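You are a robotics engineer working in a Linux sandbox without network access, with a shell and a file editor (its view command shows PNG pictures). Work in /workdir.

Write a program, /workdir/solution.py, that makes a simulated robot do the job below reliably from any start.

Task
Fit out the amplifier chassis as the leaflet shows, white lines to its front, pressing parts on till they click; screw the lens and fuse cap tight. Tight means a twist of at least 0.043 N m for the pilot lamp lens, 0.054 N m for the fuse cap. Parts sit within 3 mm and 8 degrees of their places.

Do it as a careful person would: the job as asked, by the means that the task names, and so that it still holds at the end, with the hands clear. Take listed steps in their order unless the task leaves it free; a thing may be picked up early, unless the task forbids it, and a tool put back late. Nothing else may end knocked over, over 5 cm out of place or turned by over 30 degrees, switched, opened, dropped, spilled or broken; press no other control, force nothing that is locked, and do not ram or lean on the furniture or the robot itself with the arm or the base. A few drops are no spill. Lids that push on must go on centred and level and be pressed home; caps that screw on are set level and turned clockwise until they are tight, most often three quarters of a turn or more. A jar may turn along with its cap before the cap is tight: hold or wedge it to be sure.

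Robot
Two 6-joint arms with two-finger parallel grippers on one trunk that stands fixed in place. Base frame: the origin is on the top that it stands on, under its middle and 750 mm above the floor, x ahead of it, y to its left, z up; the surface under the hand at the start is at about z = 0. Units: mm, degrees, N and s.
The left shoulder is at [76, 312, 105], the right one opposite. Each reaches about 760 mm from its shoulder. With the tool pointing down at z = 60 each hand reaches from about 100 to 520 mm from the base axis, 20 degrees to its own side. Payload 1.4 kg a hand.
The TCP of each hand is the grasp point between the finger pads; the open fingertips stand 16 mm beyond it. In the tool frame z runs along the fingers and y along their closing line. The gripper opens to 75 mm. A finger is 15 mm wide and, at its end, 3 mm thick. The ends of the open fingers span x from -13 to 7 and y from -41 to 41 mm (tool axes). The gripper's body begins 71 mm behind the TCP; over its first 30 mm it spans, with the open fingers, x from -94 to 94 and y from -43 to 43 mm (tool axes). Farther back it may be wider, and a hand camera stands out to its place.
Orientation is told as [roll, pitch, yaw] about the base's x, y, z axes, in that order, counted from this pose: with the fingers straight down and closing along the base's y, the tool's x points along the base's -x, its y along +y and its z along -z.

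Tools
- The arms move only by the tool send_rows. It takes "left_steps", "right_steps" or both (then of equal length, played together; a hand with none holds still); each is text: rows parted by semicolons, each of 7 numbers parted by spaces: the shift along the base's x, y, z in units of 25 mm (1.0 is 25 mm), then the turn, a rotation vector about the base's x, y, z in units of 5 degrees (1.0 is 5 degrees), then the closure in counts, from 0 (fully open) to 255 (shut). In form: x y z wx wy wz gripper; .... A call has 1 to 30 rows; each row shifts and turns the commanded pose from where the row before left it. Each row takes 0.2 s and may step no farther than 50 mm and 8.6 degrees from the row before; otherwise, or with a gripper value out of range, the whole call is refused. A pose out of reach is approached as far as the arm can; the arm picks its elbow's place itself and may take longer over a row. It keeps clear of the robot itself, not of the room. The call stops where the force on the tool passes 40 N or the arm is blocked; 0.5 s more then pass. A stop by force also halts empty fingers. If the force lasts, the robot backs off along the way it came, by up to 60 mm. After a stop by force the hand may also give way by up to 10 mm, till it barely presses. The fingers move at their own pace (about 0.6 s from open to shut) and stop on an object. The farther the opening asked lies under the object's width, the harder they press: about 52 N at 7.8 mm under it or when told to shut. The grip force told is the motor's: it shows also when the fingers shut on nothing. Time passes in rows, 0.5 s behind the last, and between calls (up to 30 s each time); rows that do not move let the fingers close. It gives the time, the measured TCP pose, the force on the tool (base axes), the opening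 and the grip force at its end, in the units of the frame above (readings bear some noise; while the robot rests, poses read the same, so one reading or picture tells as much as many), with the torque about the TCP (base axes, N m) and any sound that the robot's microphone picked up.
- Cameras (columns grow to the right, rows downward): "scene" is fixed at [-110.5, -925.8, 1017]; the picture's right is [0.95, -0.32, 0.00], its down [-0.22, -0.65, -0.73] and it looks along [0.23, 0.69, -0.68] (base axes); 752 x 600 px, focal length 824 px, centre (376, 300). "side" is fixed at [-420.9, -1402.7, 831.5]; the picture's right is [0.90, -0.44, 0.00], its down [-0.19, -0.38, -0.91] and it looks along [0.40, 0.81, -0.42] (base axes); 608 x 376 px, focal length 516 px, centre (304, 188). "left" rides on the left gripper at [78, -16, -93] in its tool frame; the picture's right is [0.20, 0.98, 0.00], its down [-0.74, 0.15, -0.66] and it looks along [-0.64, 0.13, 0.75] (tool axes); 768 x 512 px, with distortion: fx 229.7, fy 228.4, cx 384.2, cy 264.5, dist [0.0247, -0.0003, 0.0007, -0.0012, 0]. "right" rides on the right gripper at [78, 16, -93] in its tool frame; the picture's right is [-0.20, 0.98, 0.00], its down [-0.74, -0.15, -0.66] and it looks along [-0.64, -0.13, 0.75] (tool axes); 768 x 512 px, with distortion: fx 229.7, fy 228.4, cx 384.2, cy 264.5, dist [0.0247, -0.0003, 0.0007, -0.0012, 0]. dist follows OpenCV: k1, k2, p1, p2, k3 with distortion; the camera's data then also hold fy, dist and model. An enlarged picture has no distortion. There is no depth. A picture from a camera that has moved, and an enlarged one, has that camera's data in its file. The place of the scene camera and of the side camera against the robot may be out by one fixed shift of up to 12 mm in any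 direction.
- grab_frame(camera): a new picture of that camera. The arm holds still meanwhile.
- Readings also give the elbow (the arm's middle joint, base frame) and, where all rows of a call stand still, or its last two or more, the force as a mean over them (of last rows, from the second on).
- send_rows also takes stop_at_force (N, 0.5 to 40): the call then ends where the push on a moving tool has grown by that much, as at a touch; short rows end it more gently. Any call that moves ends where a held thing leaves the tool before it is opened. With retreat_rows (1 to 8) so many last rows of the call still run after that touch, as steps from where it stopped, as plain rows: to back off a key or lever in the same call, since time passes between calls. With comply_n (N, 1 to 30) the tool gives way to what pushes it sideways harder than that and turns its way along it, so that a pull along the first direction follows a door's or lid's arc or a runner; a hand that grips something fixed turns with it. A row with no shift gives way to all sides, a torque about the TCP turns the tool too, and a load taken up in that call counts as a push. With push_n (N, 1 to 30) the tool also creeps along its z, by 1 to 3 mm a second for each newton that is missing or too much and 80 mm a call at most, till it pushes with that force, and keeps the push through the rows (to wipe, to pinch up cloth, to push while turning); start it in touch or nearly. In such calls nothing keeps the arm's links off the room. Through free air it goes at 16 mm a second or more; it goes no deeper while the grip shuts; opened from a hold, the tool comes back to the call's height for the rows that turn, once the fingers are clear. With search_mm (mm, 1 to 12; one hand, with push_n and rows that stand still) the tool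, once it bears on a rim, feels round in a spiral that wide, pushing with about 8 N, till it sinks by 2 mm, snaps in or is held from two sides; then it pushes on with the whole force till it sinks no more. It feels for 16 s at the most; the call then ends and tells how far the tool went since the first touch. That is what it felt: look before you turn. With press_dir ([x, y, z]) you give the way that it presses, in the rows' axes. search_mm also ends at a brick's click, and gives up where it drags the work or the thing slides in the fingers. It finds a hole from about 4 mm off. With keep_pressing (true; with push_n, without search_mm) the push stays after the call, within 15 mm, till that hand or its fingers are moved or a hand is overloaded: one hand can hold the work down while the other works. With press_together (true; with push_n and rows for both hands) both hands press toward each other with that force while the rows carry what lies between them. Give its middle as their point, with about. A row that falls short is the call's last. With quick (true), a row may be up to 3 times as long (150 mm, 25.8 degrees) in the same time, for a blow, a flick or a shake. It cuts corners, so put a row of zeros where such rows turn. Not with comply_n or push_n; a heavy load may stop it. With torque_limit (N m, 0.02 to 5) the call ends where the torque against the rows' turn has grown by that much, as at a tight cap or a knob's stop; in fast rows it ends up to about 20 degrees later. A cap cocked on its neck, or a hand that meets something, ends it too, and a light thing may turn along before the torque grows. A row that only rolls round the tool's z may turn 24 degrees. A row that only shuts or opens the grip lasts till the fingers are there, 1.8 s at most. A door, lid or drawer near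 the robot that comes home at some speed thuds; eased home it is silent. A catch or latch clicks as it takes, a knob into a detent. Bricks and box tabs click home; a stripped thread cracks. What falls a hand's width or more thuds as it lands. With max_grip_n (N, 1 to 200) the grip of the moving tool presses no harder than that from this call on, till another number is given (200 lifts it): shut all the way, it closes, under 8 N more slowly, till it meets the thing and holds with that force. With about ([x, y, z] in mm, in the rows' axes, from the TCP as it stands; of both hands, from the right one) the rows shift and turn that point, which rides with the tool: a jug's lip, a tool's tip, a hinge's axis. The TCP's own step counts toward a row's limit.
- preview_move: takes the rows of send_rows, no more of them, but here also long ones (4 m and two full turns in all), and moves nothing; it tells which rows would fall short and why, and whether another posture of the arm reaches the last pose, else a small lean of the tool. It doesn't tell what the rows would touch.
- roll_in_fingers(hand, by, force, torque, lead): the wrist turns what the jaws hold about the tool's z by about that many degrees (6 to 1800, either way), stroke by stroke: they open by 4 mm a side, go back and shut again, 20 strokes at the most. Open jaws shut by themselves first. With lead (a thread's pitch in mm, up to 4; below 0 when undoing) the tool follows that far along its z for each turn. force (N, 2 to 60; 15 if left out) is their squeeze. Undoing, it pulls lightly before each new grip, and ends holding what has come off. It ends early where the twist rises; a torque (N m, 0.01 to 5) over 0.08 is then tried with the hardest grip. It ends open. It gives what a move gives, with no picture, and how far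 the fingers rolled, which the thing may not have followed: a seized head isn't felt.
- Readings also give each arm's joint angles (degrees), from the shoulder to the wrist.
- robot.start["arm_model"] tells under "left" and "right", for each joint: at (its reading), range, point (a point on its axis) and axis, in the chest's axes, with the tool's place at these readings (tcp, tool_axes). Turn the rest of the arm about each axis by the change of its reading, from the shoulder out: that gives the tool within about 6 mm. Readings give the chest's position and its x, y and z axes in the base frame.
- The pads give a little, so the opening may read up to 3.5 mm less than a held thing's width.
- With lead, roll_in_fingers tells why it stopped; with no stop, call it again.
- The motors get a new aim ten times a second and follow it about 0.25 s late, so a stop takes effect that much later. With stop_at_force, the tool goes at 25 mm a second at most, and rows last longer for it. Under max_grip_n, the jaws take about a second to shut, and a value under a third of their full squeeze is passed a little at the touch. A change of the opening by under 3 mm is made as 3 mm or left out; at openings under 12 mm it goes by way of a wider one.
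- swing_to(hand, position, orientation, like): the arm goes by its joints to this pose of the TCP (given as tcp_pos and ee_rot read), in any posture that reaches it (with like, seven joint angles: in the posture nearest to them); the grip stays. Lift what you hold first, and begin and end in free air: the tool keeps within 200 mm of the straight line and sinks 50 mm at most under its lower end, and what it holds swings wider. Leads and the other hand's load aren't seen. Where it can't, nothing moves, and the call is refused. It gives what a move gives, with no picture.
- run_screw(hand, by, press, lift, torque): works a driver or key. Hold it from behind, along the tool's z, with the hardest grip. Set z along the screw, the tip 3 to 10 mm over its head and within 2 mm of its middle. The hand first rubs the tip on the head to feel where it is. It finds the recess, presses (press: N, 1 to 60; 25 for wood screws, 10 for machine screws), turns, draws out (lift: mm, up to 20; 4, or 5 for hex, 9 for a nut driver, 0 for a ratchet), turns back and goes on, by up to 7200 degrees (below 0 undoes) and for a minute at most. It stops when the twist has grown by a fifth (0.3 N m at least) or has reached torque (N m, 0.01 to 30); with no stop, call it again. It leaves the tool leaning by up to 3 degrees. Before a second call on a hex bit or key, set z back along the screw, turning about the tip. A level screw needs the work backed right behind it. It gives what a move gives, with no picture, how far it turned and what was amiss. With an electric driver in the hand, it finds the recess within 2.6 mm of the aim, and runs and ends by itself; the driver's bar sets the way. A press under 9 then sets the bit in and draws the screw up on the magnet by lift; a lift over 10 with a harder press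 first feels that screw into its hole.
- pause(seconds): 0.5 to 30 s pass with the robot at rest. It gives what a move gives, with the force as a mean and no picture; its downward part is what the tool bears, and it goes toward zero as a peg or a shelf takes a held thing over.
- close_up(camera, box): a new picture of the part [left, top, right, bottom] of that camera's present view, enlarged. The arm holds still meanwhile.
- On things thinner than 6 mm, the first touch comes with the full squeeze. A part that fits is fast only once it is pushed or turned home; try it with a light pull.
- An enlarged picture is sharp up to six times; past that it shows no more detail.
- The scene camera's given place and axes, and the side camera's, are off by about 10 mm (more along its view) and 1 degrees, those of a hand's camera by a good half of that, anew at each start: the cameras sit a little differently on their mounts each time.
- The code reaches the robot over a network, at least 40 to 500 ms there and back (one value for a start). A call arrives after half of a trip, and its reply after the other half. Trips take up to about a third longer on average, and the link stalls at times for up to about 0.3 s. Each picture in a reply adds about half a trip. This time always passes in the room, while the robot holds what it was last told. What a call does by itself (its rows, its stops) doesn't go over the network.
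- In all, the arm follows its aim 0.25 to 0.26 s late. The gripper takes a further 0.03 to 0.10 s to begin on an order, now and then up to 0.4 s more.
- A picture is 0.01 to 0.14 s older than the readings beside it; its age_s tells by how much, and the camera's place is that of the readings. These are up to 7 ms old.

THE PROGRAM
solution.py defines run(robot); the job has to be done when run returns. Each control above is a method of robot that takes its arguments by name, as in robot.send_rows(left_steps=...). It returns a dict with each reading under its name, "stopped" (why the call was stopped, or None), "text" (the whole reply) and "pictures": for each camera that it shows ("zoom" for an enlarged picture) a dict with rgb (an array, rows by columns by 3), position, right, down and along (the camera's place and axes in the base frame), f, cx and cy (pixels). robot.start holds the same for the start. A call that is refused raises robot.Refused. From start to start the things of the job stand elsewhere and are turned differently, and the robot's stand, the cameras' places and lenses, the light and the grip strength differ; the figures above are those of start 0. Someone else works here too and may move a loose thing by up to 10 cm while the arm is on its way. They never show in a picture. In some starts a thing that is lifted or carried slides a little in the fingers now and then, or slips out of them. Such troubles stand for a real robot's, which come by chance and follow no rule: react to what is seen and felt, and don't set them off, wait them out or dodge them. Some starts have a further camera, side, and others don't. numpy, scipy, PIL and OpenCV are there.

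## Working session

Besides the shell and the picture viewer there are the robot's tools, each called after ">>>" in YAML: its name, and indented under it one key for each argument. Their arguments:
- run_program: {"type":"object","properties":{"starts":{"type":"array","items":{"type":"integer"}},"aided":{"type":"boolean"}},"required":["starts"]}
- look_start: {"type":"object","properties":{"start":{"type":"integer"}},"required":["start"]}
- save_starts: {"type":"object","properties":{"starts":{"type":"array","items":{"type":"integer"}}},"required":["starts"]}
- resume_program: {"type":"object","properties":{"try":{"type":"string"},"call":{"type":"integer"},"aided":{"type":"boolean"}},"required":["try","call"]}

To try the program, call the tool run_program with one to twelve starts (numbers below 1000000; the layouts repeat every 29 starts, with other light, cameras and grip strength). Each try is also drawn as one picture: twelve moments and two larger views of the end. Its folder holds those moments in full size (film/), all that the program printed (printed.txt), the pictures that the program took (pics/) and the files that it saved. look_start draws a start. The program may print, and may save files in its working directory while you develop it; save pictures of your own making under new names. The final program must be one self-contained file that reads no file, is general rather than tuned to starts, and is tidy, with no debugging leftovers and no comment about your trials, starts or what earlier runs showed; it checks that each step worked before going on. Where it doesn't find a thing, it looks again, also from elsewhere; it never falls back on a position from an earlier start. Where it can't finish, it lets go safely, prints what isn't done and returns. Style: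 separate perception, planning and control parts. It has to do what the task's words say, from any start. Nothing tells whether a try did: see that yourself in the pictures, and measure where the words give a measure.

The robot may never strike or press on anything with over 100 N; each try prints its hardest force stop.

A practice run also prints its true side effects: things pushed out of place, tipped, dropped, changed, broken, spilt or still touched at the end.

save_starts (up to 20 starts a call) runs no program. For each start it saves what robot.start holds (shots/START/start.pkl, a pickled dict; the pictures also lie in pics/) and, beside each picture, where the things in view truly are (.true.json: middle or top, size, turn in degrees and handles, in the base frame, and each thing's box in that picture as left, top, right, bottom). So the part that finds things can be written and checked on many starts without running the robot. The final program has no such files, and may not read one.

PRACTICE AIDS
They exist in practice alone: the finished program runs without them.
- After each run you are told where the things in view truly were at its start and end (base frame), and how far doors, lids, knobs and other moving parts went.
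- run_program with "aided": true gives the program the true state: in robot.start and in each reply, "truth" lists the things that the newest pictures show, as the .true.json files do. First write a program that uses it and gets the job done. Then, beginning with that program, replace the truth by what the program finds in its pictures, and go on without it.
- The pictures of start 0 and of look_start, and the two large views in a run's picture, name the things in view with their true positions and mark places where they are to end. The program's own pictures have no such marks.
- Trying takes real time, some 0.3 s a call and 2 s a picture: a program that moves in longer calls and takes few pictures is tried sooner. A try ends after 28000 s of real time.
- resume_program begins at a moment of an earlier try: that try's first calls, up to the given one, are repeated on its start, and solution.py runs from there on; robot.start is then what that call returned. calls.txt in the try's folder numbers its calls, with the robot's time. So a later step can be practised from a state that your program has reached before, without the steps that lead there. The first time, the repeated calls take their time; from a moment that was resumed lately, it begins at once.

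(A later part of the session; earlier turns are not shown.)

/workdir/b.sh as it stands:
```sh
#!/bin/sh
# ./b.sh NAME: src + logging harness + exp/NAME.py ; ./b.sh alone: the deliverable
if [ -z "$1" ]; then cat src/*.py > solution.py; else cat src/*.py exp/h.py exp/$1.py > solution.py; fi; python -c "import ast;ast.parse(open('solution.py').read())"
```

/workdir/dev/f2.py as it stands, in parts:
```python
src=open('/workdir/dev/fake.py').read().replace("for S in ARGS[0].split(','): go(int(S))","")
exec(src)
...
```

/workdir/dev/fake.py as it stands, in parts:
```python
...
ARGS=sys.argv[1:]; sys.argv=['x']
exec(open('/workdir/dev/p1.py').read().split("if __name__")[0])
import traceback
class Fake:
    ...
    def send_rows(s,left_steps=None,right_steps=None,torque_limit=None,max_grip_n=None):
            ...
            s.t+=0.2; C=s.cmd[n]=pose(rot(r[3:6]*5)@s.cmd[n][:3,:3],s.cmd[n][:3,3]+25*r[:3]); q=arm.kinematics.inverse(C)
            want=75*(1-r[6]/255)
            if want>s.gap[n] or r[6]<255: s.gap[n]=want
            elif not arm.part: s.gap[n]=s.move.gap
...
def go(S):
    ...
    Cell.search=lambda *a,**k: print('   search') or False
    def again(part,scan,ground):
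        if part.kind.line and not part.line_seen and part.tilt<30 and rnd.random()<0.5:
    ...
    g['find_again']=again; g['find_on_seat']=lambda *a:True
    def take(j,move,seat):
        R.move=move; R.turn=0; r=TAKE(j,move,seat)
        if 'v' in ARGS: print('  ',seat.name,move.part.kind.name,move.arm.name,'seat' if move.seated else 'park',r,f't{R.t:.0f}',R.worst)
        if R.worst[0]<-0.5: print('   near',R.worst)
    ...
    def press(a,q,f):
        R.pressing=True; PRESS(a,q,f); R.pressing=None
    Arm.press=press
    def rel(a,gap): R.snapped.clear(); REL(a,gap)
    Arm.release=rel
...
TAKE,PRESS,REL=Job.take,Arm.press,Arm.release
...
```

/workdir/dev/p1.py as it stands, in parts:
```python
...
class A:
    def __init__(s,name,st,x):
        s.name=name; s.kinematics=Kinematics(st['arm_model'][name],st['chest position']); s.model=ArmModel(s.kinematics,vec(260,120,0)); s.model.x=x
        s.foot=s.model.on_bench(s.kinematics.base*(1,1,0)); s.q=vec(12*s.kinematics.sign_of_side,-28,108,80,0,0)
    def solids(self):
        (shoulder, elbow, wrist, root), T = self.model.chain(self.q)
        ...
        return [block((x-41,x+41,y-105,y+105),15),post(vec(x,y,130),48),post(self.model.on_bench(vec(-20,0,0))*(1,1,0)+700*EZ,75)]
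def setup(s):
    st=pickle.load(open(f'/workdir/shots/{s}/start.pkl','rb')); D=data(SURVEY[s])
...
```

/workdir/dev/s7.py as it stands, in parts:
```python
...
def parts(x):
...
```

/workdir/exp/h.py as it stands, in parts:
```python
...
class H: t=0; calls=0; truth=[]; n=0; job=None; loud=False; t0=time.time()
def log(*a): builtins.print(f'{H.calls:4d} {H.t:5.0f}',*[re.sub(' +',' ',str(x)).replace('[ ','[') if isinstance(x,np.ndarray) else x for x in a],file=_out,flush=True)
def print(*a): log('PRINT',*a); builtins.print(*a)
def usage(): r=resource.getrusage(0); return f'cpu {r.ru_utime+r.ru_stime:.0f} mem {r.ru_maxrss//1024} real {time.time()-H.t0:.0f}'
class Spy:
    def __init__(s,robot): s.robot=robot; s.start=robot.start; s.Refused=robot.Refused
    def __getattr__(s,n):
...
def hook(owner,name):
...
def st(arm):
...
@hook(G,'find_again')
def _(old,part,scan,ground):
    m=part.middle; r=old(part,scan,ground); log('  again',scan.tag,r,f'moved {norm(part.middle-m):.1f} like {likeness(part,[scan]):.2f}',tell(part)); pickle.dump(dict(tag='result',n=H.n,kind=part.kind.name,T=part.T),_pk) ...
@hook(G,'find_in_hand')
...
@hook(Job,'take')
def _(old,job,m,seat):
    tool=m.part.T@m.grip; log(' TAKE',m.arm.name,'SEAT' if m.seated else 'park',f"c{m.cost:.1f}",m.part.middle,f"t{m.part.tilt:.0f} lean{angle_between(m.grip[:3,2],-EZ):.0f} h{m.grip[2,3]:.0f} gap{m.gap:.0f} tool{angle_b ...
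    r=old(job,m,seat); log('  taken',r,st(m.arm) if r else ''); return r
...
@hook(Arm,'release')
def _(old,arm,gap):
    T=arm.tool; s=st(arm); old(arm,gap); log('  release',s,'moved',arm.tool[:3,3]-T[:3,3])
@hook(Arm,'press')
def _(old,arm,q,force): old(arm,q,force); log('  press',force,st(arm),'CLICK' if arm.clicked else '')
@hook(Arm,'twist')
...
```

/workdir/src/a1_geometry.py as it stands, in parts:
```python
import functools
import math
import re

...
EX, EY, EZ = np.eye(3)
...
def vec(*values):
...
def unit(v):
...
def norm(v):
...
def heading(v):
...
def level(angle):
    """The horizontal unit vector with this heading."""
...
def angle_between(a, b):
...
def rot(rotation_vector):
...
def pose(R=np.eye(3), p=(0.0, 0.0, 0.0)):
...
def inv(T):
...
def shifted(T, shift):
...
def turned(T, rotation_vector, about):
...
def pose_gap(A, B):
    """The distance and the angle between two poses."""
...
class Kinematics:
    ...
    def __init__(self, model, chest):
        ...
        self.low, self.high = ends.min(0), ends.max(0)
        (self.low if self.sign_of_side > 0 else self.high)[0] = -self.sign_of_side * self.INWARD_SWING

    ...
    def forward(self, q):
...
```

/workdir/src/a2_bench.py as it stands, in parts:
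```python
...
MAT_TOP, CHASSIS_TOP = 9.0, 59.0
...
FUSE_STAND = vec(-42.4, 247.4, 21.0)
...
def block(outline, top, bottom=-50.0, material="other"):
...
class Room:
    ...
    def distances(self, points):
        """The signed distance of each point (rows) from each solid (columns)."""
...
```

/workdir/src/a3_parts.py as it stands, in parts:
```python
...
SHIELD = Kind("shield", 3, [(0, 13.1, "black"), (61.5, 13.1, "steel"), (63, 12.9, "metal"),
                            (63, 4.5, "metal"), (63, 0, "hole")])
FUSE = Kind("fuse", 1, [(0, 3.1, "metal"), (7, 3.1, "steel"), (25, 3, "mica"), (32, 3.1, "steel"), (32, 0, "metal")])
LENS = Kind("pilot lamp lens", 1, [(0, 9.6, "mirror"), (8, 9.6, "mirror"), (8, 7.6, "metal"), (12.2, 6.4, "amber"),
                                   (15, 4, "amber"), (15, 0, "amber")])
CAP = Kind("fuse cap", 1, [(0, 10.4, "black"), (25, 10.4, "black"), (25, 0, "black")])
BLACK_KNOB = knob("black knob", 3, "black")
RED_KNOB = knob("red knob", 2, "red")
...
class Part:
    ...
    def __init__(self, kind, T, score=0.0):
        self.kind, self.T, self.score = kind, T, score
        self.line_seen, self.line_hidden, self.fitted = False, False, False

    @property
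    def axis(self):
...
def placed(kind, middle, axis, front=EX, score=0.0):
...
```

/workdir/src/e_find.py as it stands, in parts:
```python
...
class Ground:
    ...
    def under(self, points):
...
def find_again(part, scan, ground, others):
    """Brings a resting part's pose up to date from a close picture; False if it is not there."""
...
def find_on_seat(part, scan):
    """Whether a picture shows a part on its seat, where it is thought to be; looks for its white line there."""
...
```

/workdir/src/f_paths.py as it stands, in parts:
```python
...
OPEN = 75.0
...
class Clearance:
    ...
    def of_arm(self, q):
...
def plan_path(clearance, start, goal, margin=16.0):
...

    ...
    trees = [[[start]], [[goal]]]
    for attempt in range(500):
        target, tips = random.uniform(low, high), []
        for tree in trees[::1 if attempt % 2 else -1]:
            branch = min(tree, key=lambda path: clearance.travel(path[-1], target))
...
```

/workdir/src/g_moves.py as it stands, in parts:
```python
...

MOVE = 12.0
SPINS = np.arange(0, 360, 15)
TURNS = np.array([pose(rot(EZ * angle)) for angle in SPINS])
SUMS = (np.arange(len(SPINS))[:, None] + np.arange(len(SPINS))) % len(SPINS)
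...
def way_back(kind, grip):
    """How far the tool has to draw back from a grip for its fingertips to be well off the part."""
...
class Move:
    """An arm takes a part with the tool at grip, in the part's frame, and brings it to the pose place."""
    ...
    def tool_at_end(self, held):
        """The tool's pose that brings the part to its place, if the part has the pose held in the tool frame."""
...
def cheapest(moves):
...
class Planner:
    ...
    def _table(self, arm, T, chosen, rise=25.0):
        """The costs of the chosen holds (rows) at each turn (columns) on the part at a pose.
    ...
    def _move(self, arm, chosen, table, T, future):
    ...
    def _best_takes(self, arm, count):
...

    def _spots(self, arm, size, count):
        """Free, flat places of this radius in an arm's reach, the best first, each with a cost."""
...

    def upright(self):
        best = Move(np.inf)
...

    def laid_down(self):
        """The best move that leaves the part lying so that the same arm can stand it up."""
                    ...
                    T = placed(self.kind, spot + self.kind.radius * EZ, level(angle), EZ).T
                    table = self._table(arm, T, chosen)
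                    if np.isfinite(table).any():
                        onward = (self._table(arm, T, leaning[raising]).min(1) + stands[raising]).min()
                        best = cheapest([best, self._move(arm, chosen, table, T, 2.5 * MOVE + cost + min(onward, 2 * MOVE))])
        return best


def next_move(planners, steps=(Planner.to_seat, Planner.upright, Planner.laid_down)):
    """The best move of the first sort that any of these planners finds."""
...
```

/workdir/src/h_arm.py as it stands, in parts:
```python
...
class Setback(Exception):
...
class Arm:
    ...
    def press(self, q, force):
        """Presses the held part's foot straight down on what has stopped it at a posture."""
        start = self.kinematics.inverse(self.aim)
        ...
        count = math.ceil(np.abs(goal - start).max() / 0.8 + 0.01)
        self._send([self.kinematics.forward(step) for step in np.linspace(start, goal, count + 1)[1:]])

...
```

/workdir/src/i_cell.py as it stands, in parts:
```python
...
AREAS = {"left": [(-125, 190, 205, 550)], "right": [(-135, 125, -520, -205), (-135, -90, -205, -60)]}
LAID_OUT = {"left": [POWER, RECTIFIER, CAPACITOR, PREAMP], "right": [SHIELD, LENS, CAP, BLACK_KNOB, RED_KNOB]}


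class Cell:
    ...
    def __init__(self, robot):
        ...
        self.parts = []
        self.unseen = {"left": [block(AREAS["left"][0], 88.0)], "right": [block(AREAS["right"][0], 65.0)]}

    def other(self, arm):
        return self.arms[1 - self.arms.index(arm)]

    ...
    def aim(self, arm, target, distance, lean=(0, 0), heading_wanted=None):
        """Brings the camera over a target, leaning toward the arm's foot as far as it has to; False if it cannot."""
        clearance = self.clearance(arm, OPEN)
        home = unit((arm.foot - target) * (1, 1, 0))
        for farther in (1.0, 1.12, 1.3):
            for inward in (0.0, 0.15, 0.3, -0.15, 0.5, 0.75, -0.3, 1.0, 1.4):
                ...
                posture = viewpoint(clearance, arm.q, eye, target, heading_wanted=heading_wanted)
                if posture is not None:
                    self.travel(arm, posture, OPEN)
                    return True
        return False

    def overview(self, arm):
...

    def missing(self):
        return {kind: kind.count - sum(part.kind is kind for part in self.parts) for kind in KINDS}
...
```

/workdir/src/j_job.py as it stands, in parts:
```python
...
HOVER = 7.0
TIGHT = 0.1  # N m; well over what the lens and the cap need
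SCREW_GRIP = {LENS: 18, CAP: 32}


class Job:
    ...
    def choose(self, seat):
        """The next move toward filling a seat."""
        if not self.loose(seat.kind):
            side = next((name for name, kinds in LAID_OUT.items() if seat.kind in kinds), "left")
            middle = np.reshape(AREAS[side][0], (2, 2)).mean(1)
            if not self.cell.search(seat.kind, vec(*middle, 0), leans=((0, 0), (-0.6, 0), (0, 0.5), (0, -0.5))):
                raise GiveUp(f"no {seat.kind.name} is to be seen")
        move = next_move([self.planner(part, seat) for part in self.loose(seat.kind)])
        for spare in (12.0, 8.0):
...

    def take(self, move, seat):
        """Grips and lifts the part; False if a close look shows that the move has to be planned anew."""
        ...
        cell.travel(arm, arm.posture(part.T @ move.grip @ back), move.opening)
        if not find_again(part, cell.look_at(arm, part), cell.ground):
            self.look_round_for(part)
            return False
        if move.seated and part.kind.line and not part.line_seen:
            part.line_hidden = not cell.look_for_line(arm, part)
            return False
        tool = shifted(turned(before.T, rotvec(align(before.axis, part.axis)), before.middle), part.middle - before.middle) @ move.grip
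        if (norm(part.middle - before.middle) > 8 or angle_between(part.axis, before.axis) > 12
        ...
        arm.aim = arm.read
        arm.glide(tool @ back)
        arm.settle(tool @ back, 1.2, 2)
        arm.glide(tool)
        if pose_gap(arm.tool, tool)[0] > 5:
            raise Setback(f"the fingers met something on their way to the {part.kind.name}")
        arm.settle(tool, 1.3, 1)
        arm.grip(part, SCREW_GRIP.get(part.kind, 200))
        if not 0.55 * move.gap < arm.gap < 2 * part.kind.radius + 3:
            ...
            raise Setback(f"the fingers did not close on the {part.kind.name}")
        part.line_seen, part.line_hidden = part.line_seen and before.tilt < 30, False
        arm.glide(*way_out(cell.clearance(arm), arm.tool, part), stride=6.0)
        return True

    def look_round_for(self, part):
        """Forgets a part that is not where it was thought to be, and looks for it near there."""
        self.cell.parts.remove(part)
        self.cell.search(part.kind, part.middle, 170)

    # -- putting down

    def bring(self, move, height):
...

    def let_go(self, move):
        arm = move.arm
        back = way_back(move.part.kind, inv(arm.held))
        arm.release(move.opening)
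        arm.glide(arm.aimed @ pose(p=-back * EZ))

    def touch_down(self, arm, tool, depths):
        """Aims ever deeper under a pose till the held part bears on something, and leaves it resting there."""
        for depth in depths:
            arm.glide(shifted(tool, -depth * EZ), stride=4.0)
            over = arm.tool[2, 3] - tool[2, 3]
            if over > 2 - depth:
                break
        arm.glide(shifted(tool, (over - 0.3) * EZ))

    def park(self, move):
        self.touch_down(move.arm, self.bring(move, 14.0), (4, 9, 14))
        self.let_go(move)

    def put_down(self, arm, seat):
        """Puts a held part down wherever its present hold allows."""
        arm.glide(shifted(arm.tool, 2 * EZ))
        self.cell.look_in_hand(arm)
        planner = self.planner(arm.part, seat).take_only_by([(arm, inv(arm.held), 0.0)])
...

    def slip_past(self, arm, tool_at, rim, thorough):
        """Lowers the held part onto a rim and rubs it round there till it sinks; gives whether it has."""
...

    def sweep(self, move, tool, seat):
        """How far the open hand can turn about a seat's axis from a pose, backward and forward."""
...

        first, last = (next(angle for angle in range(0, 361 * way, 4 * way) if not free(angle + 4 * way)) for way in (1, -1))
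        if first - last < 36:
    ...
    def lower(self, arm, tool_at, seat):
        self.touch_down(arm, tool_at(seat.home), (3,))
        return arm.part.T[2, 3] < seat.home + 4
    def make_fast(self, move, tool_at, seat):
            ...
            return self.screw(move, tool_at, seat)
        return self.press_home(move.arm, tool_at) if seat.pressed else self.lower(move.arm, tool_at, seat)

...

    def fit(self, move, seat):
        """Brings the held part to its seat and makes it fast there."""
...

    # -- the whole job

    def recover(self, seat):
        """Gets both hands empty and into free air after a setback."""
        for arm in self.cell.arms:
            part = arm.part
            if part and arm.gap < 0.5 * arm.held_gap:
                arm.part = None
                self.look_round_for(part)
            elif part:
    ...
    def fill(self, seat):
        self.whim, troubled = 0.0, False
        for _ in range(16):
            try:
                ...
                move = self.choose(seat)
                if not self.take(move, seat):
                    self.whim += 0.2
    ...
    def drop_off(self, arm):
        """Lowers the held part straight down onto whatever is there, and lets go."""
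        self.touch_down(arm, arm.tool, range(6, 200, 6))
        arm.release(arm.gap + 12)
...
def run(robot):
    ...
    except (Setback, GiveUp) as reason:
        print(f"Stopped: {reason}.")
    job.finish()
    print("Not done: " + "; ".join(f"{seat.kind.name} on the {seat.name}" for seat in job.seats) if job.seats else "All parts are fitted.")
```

```bash
cd /workdir; cp -r src bak/src_4; python - <<'EOF'
import re
def sub(path, old, new, count=1):
    s=open(path).read(); assert s.count(old)>=1, (path, old); 
    if count==1: assert s.count(old)==1, ('many',path,old)
    open(path,'w').write(s.replace(old,new))
J='src/j_job.py'
sub(J,'''SCREW_GRIP = {LENS: 18, CAP: 32}
''','''SCREW_GRIP = {LENS: 18, CAP: 32}
RINGS = ((1, 2.5), (2.5, 4), (4, 5.5), (5.5, 7), (6, 3), (3, 1))  # radii through which a part is rubbed over a rim
''')
sub(J,'''        if not self.loose(seat.kind):
            side = next((name for name, kinds in LAID_OUT.items() if seat.kind in kinds), "left")
            middle = np.reshape(AREAS[side][0], (2, 2)).mean(1)
            if not self.cell.search(seat.kind, vec(*middle, 0), leans=((0, 0), (-0.6, 0), (0, 0.5), (0, -0.5))):
                raise GiveUp(f"no {seat.kind.name} is to be seen")
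''','''        if not self.loose(seat.kind) and not self.cell.search(seat.kind, self.cell.last_seen[seat.kind], leans=LEANS):
            raise GiveUp(f"no {seat.kind.name} is to be seen")
''')
sub(J,'''    def take(self, move, seat):''','''    def take(self, move):''')
sub(J,'''        if not find_again(part, cell.look_at(arm, part), cell.ground):
            self.look_round_for(part)
''','''        if not cell.look_again(arm, part):
            cell.look_round_for(part)
''')
sub(J,'''        arm.glide(tool @ back)
        arm.settle(tool @ back, 1.2, 2)
        arm.glide(tool)
        if pose_gap(arm.tool, tool)[0] > 5:
            raise Setback(f"the fingers met something on their way to the {part.kind.name}")
        arm.settle(tool, 1.3, 1)
''','''        arm.glide(tool @ back)
        if not arm.close_in(tool):
            raise Setback(f"the fingers met something on their way to the {part.kind.name}")
''')
sub(J,'''    def look_round_for(self, part):
        """Forgets a part that is not where it was thought to be, and looks for it near there."""
        self.cell.parts.remove(part)
        self.cell.search(part.kind, part.middle, 170)

''','')
sub(J,'''    def let_go(self, move):
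        arm = move.arm
        back = way_back(move.part.kind, inv(arm.held))
        arm.release(move.opening)
        arm.glide(arm.aimed @ pose(p=-back * EZ))

    def touch_down(self, arm, tool, depths):
        """Aims ever deeper under a pose till the held part bears on something, and leaves it resting there."""
        for depth in depths:
            arm.glide(shifted(tool, -depth * EZ), stride=4.0)
            over = arm.tool[2, 3] - tool[2, 3]
            if over > 2 - depth:
                break
        arm.glide(shifted(tool, (over - 0.3) * EZ))

    def park(self, move):
        self.touch_down(move.arm, self.bring(move, 14.0), (4, 9, 14))
        self.let_go(move)

    def put_down(self, arm, seat):
        """Puts a held part down wherever its present hold allows."""
        arm.glide(shifted(arm.tool, 2 * EZ))
''','''    def let_go(self, move, gently=False):
        arm = move.arm
        back = way_back(move.part.kind, inv(arm.held))
        arm.release(move.opening, gently)
        away = arm.aimed @ pose(p=-back * EZ)
        if arm.reaches(away):
            arm.glide(away)
        else:
            self.cell.get_clear(arm)

    def touch_down(self, arm, tool, deepest):
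        """Aims at a pose and then ever deeper till the held part bears on something, and leaves it resting there."""
        arm.glide(tool, stride=4.0)
        for depth in range(4, deepest + 1, 4):
            before = arm.tool[2, 3]
            arm.glide(shifted(tool, -depth * EZ), stride=4.0)
            if arm.tool[2, 3] > before - 2:
                break
        arm.glide(shifted(tool, (arm.tool[2, 3] - tool[2, 3] - 0.3) * EZ))

    def park(self, move):
        self.touch_down(move.arm, self.bring(move, 14.0), 20)
        self.let_go(move, gently=True)

    def put_down(self, arm, seat):
        """Puts a held part down wherever its present hold allows."""
        self.cell.get_clear(arm)
''')
s=open(J).read()
a=s.index('    def slip_past'); b=s.index('    def sweep')
s=s[:a]+'''    def slip_past(self, arm, tool_at, rim, doubt):
        """Lowers the held part onto a rim and rubs it round there till it sinks; gives whether it has.

        Its height alone is trusted to tell that only after so many doubtful rings."""
        arm.glide(tool_at(rim - 7), stride=3.5)
        touch = arm.part.T[2, 3]
        for ring, (inner, outer) in enumerate(RINGS):
            if ring >= doubt and arm.part.T[2, 3] < rim - 3.5:
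                break
            spiral = [shifted(tool_at(touch - 2.5), radius * level(45 * i)) for i, radius in enumerate(np.linspace(inner, outer, 24))]
            arm.glide(*spiral, tool_at(touch - 2.5), tool_at(touch - 7), stride=6.0)
            if arm.part.T[2, 3] < touch - 2.7:
                return True
        return arm.part.T[2, 3] < rim - 3.5

    def press_home(self, arm, tool_at, seat):
        """Presses ever harder till the part clicks; gives whether it has."""
        for force in (12, 20, 28, 35, 41, 47):
            if arm.clicked or not arm.press(arm.posture(tool_at(arm.part.T[2, 3])), force):
                break
        arm.glide(tool_at(max(arm.part.T[2, 3], seat.home)))
        return arm.clicked

'''+s[b:]
s=s.replace('''next(angle for angle in range(0, 361 * way, 4 * way) if not free(angle + 4 * way)) for way''','''next((angle for angle in range(0, 240 * way, 4 * way) if not free(angle + 4 * way)), 240 * way) for way''')
s=s.replace('''self.touch_down(arm, tool_at(seat.home), (3,))''','''self.touch_down(arm, tool_at(seat.home), 4)''')
s=s.replace('''        return self.press_home(move.arm, tool_at) if seat.pressed else self.lower(move.arm, tool_at, seat)''','''        return (self.press_home if seat.pressed else self.lower)(move.arm, tool_at, seat)''')
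a=s.index('    def fit(self'); b=s.index('    # -- the whole job')
s=s[:a]+'''    def grip_anew(self, move, tool_at):
        """Lets a part that is wedged on its seat right itself, and grips it again."""
        arm, part = move.arm, move.part
        arm.release(arm.gap + 6)
        arm.settle(tool_at(part.T[2, 3]))
        arm.grip(part, SCREW_GRIP.get(part.kind, 200))

    def fit(self, move, seat):
        """Brings the held part to its seat and makes it fast there."""
        arm, part = move.arm, move.part
        if seat.lead:
            back = self.sweep(move, move.tool_at_end(arm.held), seat)[0]
            move.place = turned(move.place, (back - 4) * EZ, seat.place)
        for doubt in (1 if seat.lead else 0, len(RINGS)):
            tool = self.bring(move, seat.clear + HOVER - seat.home)
            if part.kind.line and not part.line_seen:
                raise Setback(f"the {part.kind.name}'s white line is not to be seen")

            def tool_at(height):
                return shifted(tool, (height - seat.home) * EZ)

            arm.glide(tool_at(seat.clear + 3))
            arm.settle(tool_at(seat.clear + 3))
            arm.clicked = False
            fast = all(self.slip_past(arm, tool_at, rim, doubt) for rim in seat.rims) and self.make_fast(move, tool_at, seat)
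            if not fast and self.is_stuck(arm, tool_at):
                self.grip_anew(move, tool_at)
                fast = self.make_fast(move, tool_at, seat) or (part.T[2, 3] < seat.home + 2.5 and self.is_stuck(arm, tool_at))
            if fast:
                self.let_go(move)
                part.T, part.fitted = pose(rot(EZ * heading(part.T[:3, 0])), seat.pose(seat.home)[:3, 3]), True
                return self.check(arm, part)
            self.draw_off(arm, tool_at, seat)
        part.line_seen = False
        raise Setback(f"the {part.kind.name} does not go onto the {seat.name}")

    def draw_off(self, arm, tool_at, seat):
        """Lifts the held part off a seat that it has not gone home on."""
        for pull in (0, 12, 24):
            arm.glide(tool_at(seat.clear + HOVER + pull), stride=4.0)
            if arm.part.T[2, 3] > seat.clear - 2:
                return
        arm.glide(tool_at(arm.part.T[2, 3]))
        arm.release(arm.gap + 12)
        raise GiveUp(f"the {seat.kind.name} is stuck on the {seat.name}, but not home")

    def check(self, arm, part):
        """Sees that a part has stayed on its seat; it counts as loose again if it is found elsewhere."""
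        cell = self.cell
        if find_on_seat(part, cell.look_at(arm, part)):
            return
        for lean in LEANS[1:]:
            if cell.aim(arm, part.middle, 190, lean) and find_on_seat(part, cell.look_at(arm, part)):
                return
        known = list(cell.parts)
        cell.look_round_for(part)
        if not any(other.kind is part.kind and norm(other.middle - part.middle) > 12 for other in cell.parts if other not in known):
            cell.parts = known

'''+s[b:]
s=s.replace('''                self.look_round_for(part)
            elif part:
                self.put_down(arm, seat)
            elif self.cell.clearance(arm).of_arm(arm.q) < 4:
                arm.glide(arm.tool @ pose(p=-25 * EZ))
''','''                self.cell.look_round_for(part)
            elif part:
                self.put_down(arm, seat)
            else:
                self.cell.get_clear(arm)
''')
s=s.replace('for _ in range(16):','for _ in range(24):').replace('self.take(move, seat)','self.take(move)')
s=s.replace('''        for arm in self.cell.arms:
            self.cell.survey(arm)
        while''','''        for arm in self.cell.arms:
            self.cell.survey(arm)
        for arm in self.cell.arms:
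            self.cell.complete_survey(arm)
        while''')
s=s.replace('self.touch_down(arm, arm.tool, range(6, 200, 6))','self.touch_down(arm, arm.tool, 200)')
s=s.replace('''        print(f"Stopped: {reason}.")
    job.finish()
    print("Not done''','''        print(f"Stopped: {reason}.")
    finally:
        job.finish()
    print("Not done''')
open(J,'w').write(s)

A='src/h_arm.py'
sub(A,'''        """Presses the held part's foot straight down on what has stopped it at a posture."""''','''        """Presses the held part's foot straight down on what has stopped it at a posture; False if it is cut short."""''')
sub(A,'''        self._send([self.kinematics.forward(step) for step in np.linspace(start, goal, count + 1)[1:]])''','''        return not self._send([self.kinematics.forward(step) for step in np.linspace(start, goal, count + 1)[1:]])''')

C='src/i_cell.py'
sub(C,'''"right": [SHIELD, LENS, CAP, BLACK_KNOB, RED_KNOB]}
''','''"right": [SHIELD, LENS, CAP, BLACK_KNOB, RED_KNOB]}
LEANS = ((0, 0), (-0.6, 0), (0, 0.5), (0, -0.5))
''')
sub(C,'''        self.unseen = {"left": [block(AREAS["left"][0], 88.0)], "right": [block(AREAS["right"][0], 65.0)]}
''','''        self.unseen = {"left": [block(AREAS["left"][0], 88.0)], "right": [block(AREAS["right"][0], 65.0)]}
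        self.last_seen = {kind: vec(*np.reshape(AREAS[side][0], (2, 2)).mean(1), 0) for side in AREAS for kind in LAID_OUT[side]}
        self.last_seen[FUSE] = FUSE_STAND
''')
sub(C,'''        clearance = self.clearance(arm, OPEN)
        home = unit((arm.foot - target) * (1, 1, 0))
''','''        clearance, blocked = self.clearance(arm, OPEN), 0
        home = unit((arm.foot - target) * (1, 1, 0))
''')
sub(C,'''                if posture is not None:
                    self.travel(arm, posture, OPEN)
                    return True
        return False
''','''                if posture is not None and blocked < 2:
                    try:
                        self.travel(arm, posture, OPEN)
                        return True
                    except Setback:
                        blocked += 1
        return False
''')
sub(C,'''    def missing(self):''','''    def complete_survey(self, arm):
        """Looks from other sides for the parts that are still missing at an arm's end of the bench."""
        for kind in LAID_OUT[arm.name]:
            while self.missing()[kind] and self.search(kind, self.last_seen[kind], 190, LEANS[1:2]):
                pass
        if self.missing()[FUSE]:
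            self.search(FUSE, FUSE_STAND, 0, LEANS[1:])

    def missing(self):''')
s=open(C).read()
s+='''
    def look_round_for(self, part):
        """Forgets a part that is not where it was thought to be, and looks for it near there."""
        self.parts.remove(part)
        self.last_seen[part.kind] = part.middle
        self.search(part.kind, part.middle, 170)
'''
open(C,'w').write(s)

G='src/g_moves.py'
sub(G,'''                    table = self._table(arm, T, chosen)
                    if np.isfinite(table).any():
                        onward = (self._table(arm, T, leaning[raising]).min(1) + stands[raising]).min()
''','''                    if pose_gap(T, self.part.T)[0] < 25 and angle_between(T[:3, 2], self.part.axis) < 20:
                        continue
                    table = self._table(arm, T, chosen)
                    if np.isfinite(table).any():
                        rolled = [shifted(T, aside * level(angle + 90)) for aside in (-ROLL, ROLL)]
                        onward = max((self._table(arm, at, leaning[raising]).min(1) + stands[raising]).min() for at in rolled)
''')
sub(G,'''MOVE = 12.0
''','''MOVE = 12.0
ROLL = 9.0  # how far a part may roll when it is laid down
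''')

Hh='exp/h.py'
sub(Hh,'''def _(old,part,scan,ground):
    m=part.middle; r=old(part,scan,ground);''','''def _(old,part,scan,ground,others):
    m=part.middle; r=old(part,scan,ground,others);''')
sub(Hh,'''def _(old,job,m,seat):
    tool=m.part.T''','''def _(old,job,m):
    tool=m.part.T''')
sub(Hh,'''r=old(job,m,seat); log('  taken\'''','''r=old(job,m); log('  taken\'''')
sub(Hh,'''def _(old,arm,gap):
    T=arm.tool; s=st(arm); old(arm,gap);''','''def _(old,arm,gap,gently=False):
    T=arm.tool; s=st(arm); old(arm,gap,gently);''')
sub(Hh,'''def _(old,arm,q,force): old(arm,q,force); log('  press',force,st(arm),'CLICK' if arm.clicked else '')''','''def _(old,arm,q,force): r=old(arm,q,force); log('  press',force,st(arm),'CLICK' if arm.clicked else ''); return r
@hook(Arm,'close_in')
def _(old,arm,T,*a):
    n=H.calls; r=old(arm,T,*a); d=(inv(T)@arm.tool)[:3,3]
    if not r or norm(d)>1.5: log('    close_in',r,H.calls-n,d,st(arm))
    return r
@hook(Cell,'get_clear')
def _(old,cell,arm):
    T=arm.tool; old(cell,arm); log('   get_clear',arm.name,arm.tool[:3,3]-T[:3,3])''')

F='dev/fake.py'
sub(F,'def again(part,scan,ground):','def again(part,scan,ground,others):')
sub(F,'''    def take(j,move,seat):
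        R.move=move; R.turn=0; r=TAKE(j,move,seat)''','''    def take(j,move):
        seat=j.seats[0]; R.move=move; R.turn=0; r=TAKE(j,move)''')
sub(F,'''R.pressing=True; PRESS(a,q,f); R.pressing=None''','''R.pressing=True; r=PRESS(a,q,f); R.pressing=None; return r''')
sub(F,'''    def rel(a,gap): R.snapped.clear(); REL(a,gap)''','''    def rel(a,gap,gently=False): R.snapped.clear(); REL(a,gap,gently)''')
P='dev/p1.py'
s=open(P).read()
a=s.index('    def solids(self):'); b=s.index('def setup(s)')
s=s[:a]+'''    solids=Arm.solids; stand=Arm.stand_solids
'''+s[b:]
s=s.replace('s.q=vec(12*','s.q=vec(50*')
open(P,'w').write(s)
EOF
./b.sh; (timeout 500 python dev/fake.py 0,1,2,3 > /tmp/f1.txt 2>&1 &  timeout 500 python dev/fake.py 4,5,7,12 > /tmp/f2.txt 2>&1; wait); cat /tmp/f1.txt /tmp/f2.txt | cut -c1-230
```

```text
   near (-1.1, 'second power socket', ['take', 'take', 'glide', '_send_all'], np.float64(-1.1), array([  4., -19.,  -3.,   3.]), array([166., 435.,  36.]), array([24., 40.,  4.]), array([ 48.,  13., 117.,  14.,   3., -62.]))
   STOP the shield could not be fitted
layout 0 t 1551 calls 925 pics 294 cpu 142
capacitor: no way is found to take a capacitor
capacitor: no way is found to take a capacitor
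capacitor: no way is found to take a capacitor
capacitor: no way is found to take a capacitor
capacitor: no way is found to take a capacitor
capacitor: no way is found to take a capacitor
capacitor: no way is found to take a capacitor
capacitor: no way is found to take a capacitor
capacitor: no way is found to take a capacitor
capacitor: no way is found to take a capacitor
capacitor: no way is found to take a capacitor
capacitor: no way is found to take a capacitor
capacitor: no way is found to take a capacitor
capacitor: no way is found to take a capacitor
capacitor: no way is found to take a capacitor
capacitor: no way is found to take a capacitor
capacitor: no way is found to take a capacitor
capacitor: no way is found to take a capacitor
capacitor: no way is found to take a capacitor
capacitor: no way is found to take a capacitor
capacitor: no way is found to take a capacitor
capacitor: no way is found to take a capacitor
capacitor: no way is found to take a capacitor
capacitor: no way is found to take a capacitor
   STOP the capacitor could not be fitted
layout 1 t 964 calls 544 pics 150 cpu 162
layout 2 t 992 calls 521 pics 156 cpu 52
/workdir/src/e_find.py:29: RuntimeWarning: invalid value encountered in cast
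  cells = np.clip(points[..., :2] - self.CORNER, 0, np.subtract(self.SIZE, 1)).astype(int)
   near (-3.0, 'second power socket', ['take', 'take', 'grip', 'set_gap'], np.float64(-3.0), array([  4., -17.,  -3.,   3.]), array([166., 435.,  36.]), array([24., 40.,  4.]), array([ 53.,  43.,  68.,  56.,   1., -66.]))
Traceback (most recent call last):
  File "/workdir/dev/fake.py", line 79, in <module>
    for S in ARGS[0].split(','): go(int(S))
                                 ~~^^^^^^^^
  File "/workdir/dev/fake.py", line 74, in go
    try: job.run() if not R.watch else [ (job.fill(job.seats[0]),job.seats.pop(0))]
         ~~~~~~~^^
  File "/workdir/src/j_job.py", line 314, in run
    self.fill(self.seats[0])
    ~~~~~~~~~^^^^^^^^^^^^^^^
  File "/workdir/src/j_job.py", line 299, in fill
    self.park(move)
    ~~~~~~~~~^^^^^^
  File "/workdir/src/j_job.py", line 110, in park
    self.touch_down(move.arm, self.bring(move, 14.0), 20)
                              ~~~~~~~~~~^^^^^^^^^^^^
  File "/workdir/src/j_job.py", line 81, in bring
    self.cell.travel(arm, arm.posture(shifted(move.tool_at_end(arm.held), height * EZ)))
    ~~~~~~~~~~~~~~~~^^^^^^^^^^^^^^^^^^^^^^^^^^^^^^^^^^^^^^^^^^^^^^^^^^^^^^^^^^^^^^^^^^^^
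  File "/workdir/src/i_cell.py", line 60, in travel
    return arm.follow(path)
           ~~~~~~~~~~^^^^^^
  File "/workdir/src/h_arm.py", line 127, in follow
    self._send_all(aims)
    ~~~~~~~~~~~~~~^^^^^^
  File "/workdir/src/h_arm.py", line 113, in _send_all
    stopped = self._send(aims, **options)
  File "/workdir/src/h_arm.py", line 99, in _send
    self._note(self.robot.send_rows(**{f"{self.name}_steps": rows}, **options))
               ~~~~~~~~~~~~~~~~~~~~^^^^^^^^^^^^^^^^^^^^^^^^^^^^^^^^^^^^^^^^^^^
  File "/workdir/dev/fake.py", line 34, in send_rows
    g=P.T[2,3]-seat.home-0.8 if norm((P.T[:3,3]-seat.place)[:2])<9 else s.job.cell.ground.gap(P.kind,P.middle[None],P.axis[None])[0]+0.0
                                                                        ~~~~~~~~~~~~~~~~~~~~~^^^^^^^^^^^^^^^^^^^^^^^^^^^^^^^^^^^^
  File "/workdir/src/e_find.py", line 36, in gap
    return (points[..., 2] - self.under(points)).min(1)
                             ~~~~~~~~~~^^^^^^^^
  File "/workdir/src/e_find.py", line 30, in under
    return self.map[cells[..., 0], cells[..., 1]]
           ~~~~~~~~^^^^^^^^^^^^^^^^^^^^^^^^^^^^^^
IndexError: index -9223372036854775808 is out of bounds for axis 0 with size 520
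layout 4 t 1044 calls 567 pics 176 cpu 82
   search
   search
   near (-0.9, 'rectifier socket', ['take', 'take', 'glide', '_send_all'], np.float64(-0.9), array([  5., -18.,   4.,   2.]), array([166., 435.,  36.]), array([24., 40.,  4.]), array([ 55.,  29.,  96.,  20.,   4., -56.]))
   search
   STOP no fuse cap is to be seen
   search
   STOP no red knob is to be seen
layout 5 t 911 calls 496 pics 170 cpu 71
   near (-0.6, 'preamp tube 3', ['take', 'take', 'grip', 'set_gap'], np.float64(-0.6), array([-31., -17., -11.,   4.]), array([ -44., -394.,   19.]), array([12., 12.,  9.]), array([-29.,   1., 136.,  64., -16.,  39.]))
layout 7 t 1038 calls 543 pics 176 cpu 88
layout 12 t 896 calls 485 pics 148 cpu 65
```

```bash
cd /workdir; python - <<'EOF'
s=open('dev/fake.py').read()
s=s.replace("            want=75*(1-r[6]/255)\n","            if np.isnan(q).any(): print('   NAN pose',n,C[:3,3],arm.q); continue\n            want=75*(1-r[6]/255)\n")
s=s.replace("f't{R.t:.0f}',R.worst)","f't{R.t:.0f}',move.part.middle.round(),'>',move.place[:3,3].round(),f'c{move.cost:.0f} lean{angle_between(move.grip[:3,2],-EZ):.0f} t{angle_between(move.place[:3,2],EZ):.0f}')")
open('dev/fake.py','w').write(s)
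EOF
(timeout 500 python dev/fake.py 0 v > /tmp/f1.txt 2>&1 &  timeout 500 python dev/fake.py 3 v > /tmp/f2.txt 2>&1; wait); grep -i "shield\|STOP" /tmp/f1.txt | cut -c1-230 | head -40; cat /tmp/f2.txt | cut -c1-200 | head -50; python - <<'EOF'
import pickle
st=pickle.load(open('/workdir/shots/0/start.pkl','rb')); print(st['arm_model']['left']['range'])
EOF
```

```text
   preamp tube 1 shield right park True t487 [  81. -387.   66.] > [-170.   10.    0.] c21 lean12 t0
   preamp tube 1 shield left seat True t518 [-170.   10.   56.] > [ -3. 165.  60.] c4 lean0 t0
   preamp tube 2 shield right park True t545 [  81. -439.   66.] > [ -35. -245.    9.] c22 lean0 t0
   preamp tube 2 shield left seat True t572 [ -35. -245.   65.] > [ -3. 113.  60.] c7 lean12 t0
   preamp tube 3 shield right park True t602 [ -26. -367.   48.] > [  -8. -396.   22.] c59 lean105 t90
   preamp tube 3 shield right park True t619 [ -30. -380.   48.] > [ -19. -353.   22.] c58 lean105 t90
   preamp tube 3 shield right park True t636 [ -30. -380.   48.] > [  -8. -396.   22.] c58 lean105 t90
   preamp tube 3 shield right park True t653 [ -30. -380.   48.] > [ -19. -353.   22.] c58 lean105 t90
   preamp tube 3 shield right park True t670 [ -30. -380.   48.] > [  -8. -396.   22.] c58 lean105 t90
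   preamp tube 3 shield right park True t687 [ -30. -380.   48.] > [ -19. -353.   22.] c58 lean105 t90
   preamp tube 3 shield right park True t704 [ -30. -380.   48.] > [  -8. -396.   22.] c58 lean105 t90
   preamp tube 3 shield right park True t721 [ -30. -380.   48.] > [ -19. -353.   22.] c58 lean105 t90
   preamp tube 3 shield right park True t738 [ -30. -380.   48.] > [  -8. -396.   22.] c58 lean105 t90
   preamp tube 3 shield right park True t756 [ -30. -380.   48.] > [ -19. -353.   22.] c58 lean105 t90
   preamp tube 3 shield right park True t773 [ -30. -380.   48.] > [  -8. -396.   22.] c58 lean105 t90
   preamp tube 3 shield right park True t790 [ -30. -380.   48.] > [ -19. -353.   22.] c58 lean105 t90
   preamp tube 3 shield right park True t807 [ -30. -380.   48.] > [  -8. -396.   22.] c58 lean105 t90
   preamp tube 3 shield right park True t824 [ -30. -380.   48.] > [ -19. -353.   22.] c58 lean105 t90
   preamp tube 3 shield right park True t841 [ -30. -380.   48.] > [  -8. -396.   22.] c58 lean105 t90
   preamp tube 3 shield right park True t858 [ -30. -380.   48.] > [ -19. -353.   22.] c58 lean105 t90
   preamp tube 3 shield right park True t875 [ -30. -380.   48.] > [  -8. -396.   22.] c58 lean105 t90
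   preamp tube 3 shield right park True t892 [ -30. -380.   48.] > [ -19. -353.   22.] c58 lean105 t90
   preamp tube 3 shield right park True t909 [ -30. -380.   48.] > [  -8. -396.   22.] c58 lean105 t90
   preamp tube 3 shield right park True t927 [ -30. -380.   48.] > [ -19. -353.   22.] c58 lean105 t90
   preamp tube 3 shield right park True t944 [ -30. -380.   48.] > [  -8. -396.   22.] c58 lean105 t90
   preamp tube 3 shield right park True t961 [ -30. -380.   48.] > [ -19. -353.   22.] c58 lean105 t90
   preamp tube 3 shield right park True t978 [ -30. -380.   48.] > [  -8. -396.   22.] c58 lean105 t90
   preamp tube 3 shield right park True t995 [ -30. -380.   48.] > [ -19. -353.   22.] c58 lean105 t90
   STOP the shield could not be fitted
   first power socket power tube left seat True t18 [ 72. 251.  77.] > [ 51. 140.  61.] c4 lean12 t0
   second power socket power tube left park True t41 [108. 490.  42.] > [-137.  539.   16.] c49 lean90 t90
   near (-3.0, 'second power socket', ['take', 'take', 'grip', 'set_gap'], np.float64(-3.0), array([  4., -17.,  -3.,   3.]), array([166., 435.,  36.]), array([24., 40.,  4.]), array([ 53.,  43.,  68.
   second power socket power tube left park True t67 [-165.  520.   41.] > [-95. 430.   9.] c22 lean57 t0
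   second power socket power tube left seat True t95 [-95. 430.  73.] > [51. 78. 61.] c4 lean12 t0
   rectifier socket rectifier left park True t120 [-45. 355.  50.] > [-127.  520.   16.] c43 lean90 t90
   rectifier socket rectifier left park True t140 [-165.  520.   42.] > [-95. 355.   9.] c22 lean57 t0
   rectifier socket rectifier left seat False t161 [-95. 355.  53.] > [51. 16. 61.] c4 lean12 t0
   rectifier socket rectifier left seat True t170 [-95. 355.  78.] > [51. 16. 61.] c5 lean12 t0
   capacitor socket capacitor left park True t195 [-34. 415.  50.] > [-50. 400.   9.] c20 lean50 t0
   capacitor socket capacitor left seat True t221 [-50. 400.  68.] > [-5. -4. 61.] c4 lean0 t0
   preamp socket 1 preamp tube left park True t246 [-37. 299.  45.] > [-50. 310.   9.] c18 lean57 t0
   preamp socket 1 preamp tube left seat True t268 [-50. 310.  62.] > [ -3. 165.  60.] c3 lean0 t0
   preamp socket 2 preamp tube left park True t289 [ 41. 450.  45.] > [-56. 341.  19.] c43 lean105 t90
   preamp socket 2 preamp tube left park True t308 [-75. 355.  45.] > [-80. 340.   9.] c19 lean50 t0
   preamp socket 2 preamp tube left seat True t329 [-80. 340.  62.] > [ -3. 113.  60.] c3 lean0 t0
   preamp socket 3 preamp tube left park True t352 [ 23. 407.  45.] > [-20. 415.   9.] c20 lean40 t0
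   preamp socket 3 preamp tube left seat True t373 [-20. 415.  62.] > [-3. 61. 60.] c4 lean0 t0
   preamp tube 1 shield right park True t398 [  80. -387.   67.] > [ -95. -290.    9.] c18 lean0 t0
   preamp tube 1 shield left seat True t422 [ -95. -290.   66.] > [ -3. 165.  60.] c4 lean0 t0
   preamp tube 2 shield left park True t458 [  97. -460.   48.] > [-65. 325.   9.] c42 lean50 t0
   NAN pose left [457.93 140.45 647.36] [ 95.56  11.88 122.96  66.34  45.15 -53.87]
   NAN pose left [453.89 144.04 651.57] [ 95.56  11.88 122.96  66.34  45.15 -53.87]
   preamp tube 2 shield left seat True t488 [-65. 325.  66.] > [ -3. 113.  60.] c5 lean12 t0
   preamp tube 3 shield left park True t516 [ -35. -356.   48.] > [-49. 325.  22.] c46 lean90 t90
   preamp tube 3 shield left park True t544 [-75. 325.  48.] > [-80. 310.   9.] c20 lean50 t0
   preamp tube 3 shield left seat True t566 [-80. 310.  66.] > [-3. 61. 60.] c5 lean12 t0
   fuse holder fuse left seat True t590 [-42. 247.  50.] > [ -59. -160.   61.] c6 lean0 t0
   pilot lamp pilot lamp lens left seat True t613 [  62. -241.   44.] > [-59. -95.  60.] c21 lean0 t0
   fuse holder fuse cap left seat True t745 [ -75. -228.   47.] > [ -59. -160.   70.] c5 lean0 t0
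   shaft 1 red knob left seat True t854 [  23. -273.   45.] > [-59. 165.  61.] c9 lean0 t0
   shaft 2 black knob left seat True t883 [ -28. -288.   44.] > [-59. 117.  61.] c13 lean12 t0
   shaft 3 black knob left seat True t909 [  17. -343.   44.] > [-59.  69.  61.] c15 lean12 t0
   shaft 4 black knob right park True t934 [  17. -391.   44.] > [ -35. -260.    9.] c20 lean0 t0
   shaft 4 black knob left seat True t958 [ -35. -260.   43.] > [-59.  21.  61.] c6 lean0 t0
   shaft 5 red knob right park True t984 [ -45. -412.   44.] > [ -50. -290.    9.] c19 lean0 t0
   shaft 5 red knob left seat True t1009 [ -50. -290.   43.] > [-59. -27.  61.] c6 lean0 t0
layout 3 t 1025 calls 550 pics 174 cpu 70
[[-148.0, 173.0], [-88.0, 118.0], [0.0, 0.0], [2.0, 175.0], [-88.0, 88.0], [2.0, 178.0], [-118.0, 118.0]]
```

```bash
cd /workdir; cat > dev/ed.py <<'EOF'
def sub(path, old, new, count=1):
    s=open(path).read(); assert s.count(old)>=1, (path, old)
    if count==1: assert s.count(old)==1, ('many',path,old)
    open(path,'w').write(s.replace(old,new))
def between(path, a, b, new):
    s=open(path).read(); i=s.index(a); j=s.index(b,i) if b else len(s)
    open(path,'w').write(s[:i]+new+s[j:])
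A1,A2,A3,B,C,D,E,F,G,H,I,J=['/workdir/src/'+n+'.py' for n in 'a1_geometry a2_bench a3_parts b_view c_register d_scan e_find f_paths g_moves h_arm i_cell j_job'.split()]
HH='/workdir/exp/h.py'
EOF
python - <<'EOF'
exec(open('/workdir/dev/ed.py').read())
sub(A1,'''        (self.low if self.sign_of_side > 0''','''        self.low[2] = self.FOREARM_BEND + 10
        (self.low if self.sign_of_side > 0''')
sub(F,'''    for attempt in range(500):
        target, tips = random.uniform(low, high), []
''','''    ceiling = max(kinematics.forward(start)[2, 3], kinematics.forward(goal)[2, 3], 140.0) + 40
    for attempt in range(500):
        target, tips = min(random.uniform(low, high, (8, 6)), key=lambda q: max(kinematics.forward(q)[2, 3], ceiling + attempt / 2)), []
''')
sub(A3,'''        self.line_seen, self.line_hidden, self.fitted = False, False, False
''','''        self.line_seen, self.line_hidden, self.fitted = False, False, False
        self.history = []  # the poses that it has been taken from
''')
sub(J,'''        part.line_seen, part.line_hidden = part.line_seen and before.tilt < 30, False
''','''        part.line_seen, part.line_hidden = part.line_seen and before.tilt < 30, False
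        part.history.append(before.T)
''')
between(G,'    def _spots(','    def upright(','''    def _spots(self, arm, size, count, along=0 * EX):
        """Free, flat places of this radius in an arm's reach, drawn out both ways along a vector.

        The best come first, each with a cost."""
        spots = np.stack(np.meshgrid(np.arange(-170, 131, 15.0), np.arange(-500, 521, 15.0), [0.0]), -1).reshape(-1, 3)
        spots[:, 2] = self.ground.under(spots)
        ends = [0 * along, along, -along] if along.any() else [along]
        around = self.ground.under(spots[:, None] + np.array([end + (size + 4) * level(a) for end in ends for a in range(0, 360, 30)]))
        spots = spots[np.all(around == spots[:, 2:], 1) & np.isin(spots[:, 2], (0, MAT_TOP, CHASSIS_TOP))]
        out = np.linalg.norm(spots - arm.foot, axis=1)
        spots = spots[(out > 150) & (out < 480)]
        room = self.rooms[arm]
        beside = np.array([s.T[2, 3] + s.half[2] for s in room.solids]) > spots[:, 2:] + 1
        free = np.min([np.where(beside, room.distances(spots + end + 12 * EZ), np.inf).min(1) for end in ends], 0) - size
        costs = 0.05 * np.maximum(35 - free, 0) + 1.2 * (spots[:, 2] == 0) + 4 * (spots[:, 2] == CHASSIS_TOP)
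        costs += np.linalg.norm(spots - self.part.middle, axis=1) / 250 + np.linalg.norm(spots - self.seat.place, axis=1) / 400
        picked = []
        for i in np.argsort(costs)[free[np.argsort(costs)] > 9]:
            if len(picked) < count and all(norm(spots[i] - spot) > 40 for spot, _ in picked):
                picked.append((spots[i], costs[i]))
        return picked

''')
between(G,'    def laid_down(','def next_move','''    def _raisings(self, arm):
        """The holds with which an arm can best stand the part up, and the costs of that."""
        holds = self.holds
        leaning = np.flatnonzero((holds.leans >= 50) & (holds.leans <= 57))
        leaning = leaning[np.argsort(holds.costs[leaning])][:24]
        costs = [self._table(arm, pose(p=spot), leaning).min(1) + cost for spot, cost in self._spots(arm, self.kind.radius, 20)]
        costs = np.min(costs, 0, initial=2 * MOVE) + holds.costs[leaning]
        best = np.argsort(costs)[:8]
        return leaning[best], costs[best]

    def laid_down(self):
        """The best move that leaves the part lying in a new way, so that an arm can stand it up even if it rolls."""
        kind, best = self.kind, Move(np.inf)
        raisings = {arm: self._raisings(arm) for arm in self.rooms}
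        for arm, angle in itertools.product(self.rooms, range(0, 360, 30)):
            chosen, along = self._best_takes(arm, 12), level(angle) * (kind.length - kind.radius) / 2
            for spot, cost in self._spots(arm, kind.radius + ROLL / 2, 12, along) if len(chosen) else []:
                T = placed(kind, spot + kind.radius * EZ, along, EZ).T
                if any(pose_gap(T, was)[0] < 30 and angle_between(along, was[:3, 2]) < 25 for was in self.part.history + [self.part.T]):
                    continue
                move = self._move(arm, chosen, self._table(arm, T, chosen), T, 2.5 * MOVE + cost)
                if move.cost < best.cost - 2:
                    rolled = [shifted(T, aside * level(angle + 90)) for aside in (-ROLL, ROLL)]
                    move.cost += min([2 * MOVE] + [max((self._table(raiser, at, holds).min(1) + costs).min() for at in rolled)
                                                   for raiser, (holds, costs) in raisings.items()])
                    best = cheapest([best, move])
        return best


''')
sub(A1,'import functools\n','import functools\nimport itertools\n')
EOF
(timeout 550 python dev/fake.py 0,2,3,6,9 v > /tmp/f1.txt 2>&1 &  timeout 550 python dev/fake.py 10,11,18,22,23,7 v > /tmp/f2.txt 2>&1; wait); grep -v "True t\|False t" /tmp/f1.txt /tmp/f2.txt | cut -c1-220 | uniq -c;  grep "shield" /tmp/f1.txt | head -9| cut -c1-200
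```

```text
      1 /tmp/f1.txt:   near (-1.3, 'second power socket', ['take', 'take', 'glide', '_send_all'], np.float64(-1.3), array([  4., -19.,  -3.,   3.]), array([166., 435.,  36.]), array([24., 40.,  4.]), array([ 48.,  14., 116.,  15
      1 /tmp/f1.txt:layout 0 t 1199 calls 655 pics 212 cpu 128
      1 /tmp/f1.txt:layout 2 t 995 calls 522 pics 156 cpu 90
      1 /tmp/f1.txt:   near (-3.0, 'second power socket', ['take', 'take', 'grip', 'set_gap'], np.float64(-3.0), array([  4., -17.,  -3.,   3.]), array([166., 435.,  36.]), array([24., 40.,  4.]), array([ 53.,  43.,  68.,  56., 
      1 /tmp/f1.txt:layout 3 t 1000 calls 552 pics 174 cpu 95
      1 /tmp/f1.txt:   near (-3.3, 'second power socket', ['take', 'take', 'grip', 'set_gap'], np.float64(-3.3), array([-50.,  16., -30.,   6.]), array([224., 624.,   1.]), array([106.,  96.,  51.]), array([ 56.,  47.,  61.,  49
      1 /tmp/f1.txt:layout 6 t 927 calls 498 pics 162 cpu 78
      1 /tmp/f1.txt:layout 9 t 976 calls 532 pics 176 cpu 87
      2 /tmp/f2.txt:   search
      1 /tmp/f2.txt:   STOP no fuse cap is to be seen
      1 /tmp/f2.txt:layout 10 t 1035 calls 565 pics 186 cpu 112
      1 /tmp/f2.txt:layout 11 t 1012 calls 548 pics 168 cpu 94
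      1 /tmp/f2.txt:layout 18 t 994 calls 539 pics 164 cpu 84
      1 /tmp/f2.txt:layout 22 t 1066 calls 578 pics 176 cpu 94
      1 /tmp/f2.txt:   near (-4.1, 'second power socket', ['take', 'take', 'glide', '_send_all'], np.float64(-4.1), array([-84.,  25., -53.,  11.]), array([-17., 622.,  15.]), array([57., 78., 65.]), array([ 56.,  34.,  83.,  50
      1 /tmp/f2.txt:layout 23 t 1098 calls 591 pics 192 cpu 103
   preamp tube 1 shield right park True t479 [  81. -387.   66.] > [-170.   10.    0.] c21 lean12 t0
   preamp tube 1 shield left seat True t509 [-170.   10.   56.] > [ -3. 165.  60.] c4 lean0 t0
   preamp tube 2 shield right park True t534 [  81. -439.   66.] > [ -35. -245.    9.] c22 lean0 t0
   preamp tube 2 shield left seat True t559 [ -35. -245.   65.] > [ -3. 113.  60.] c7 lean12 t0
   preamp tube 3 shield right park True t588 [ -26. -367.   48.] > [ -19. -392.   22.] c59 lean105 t90
   preamp tube 3 shield left park True t614 [ -30. -365.   48.] > [-50. 400.   9.] c35 lean57 t0
   preamp tube 3 shield left seat True t641 [-50. 400.  65.] > [-3. 61. 60.] c4 lean0 t0
   preamp tube 1 shield right park True t285 [  81. -335.   66.] > [ -20. -230.    9.] c22 lean0 t0
   preamp tube 1 shield left seat True t311 [ -20. -230.   65.] > [ -3. 165.  60.] c7 lean12 t0
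```

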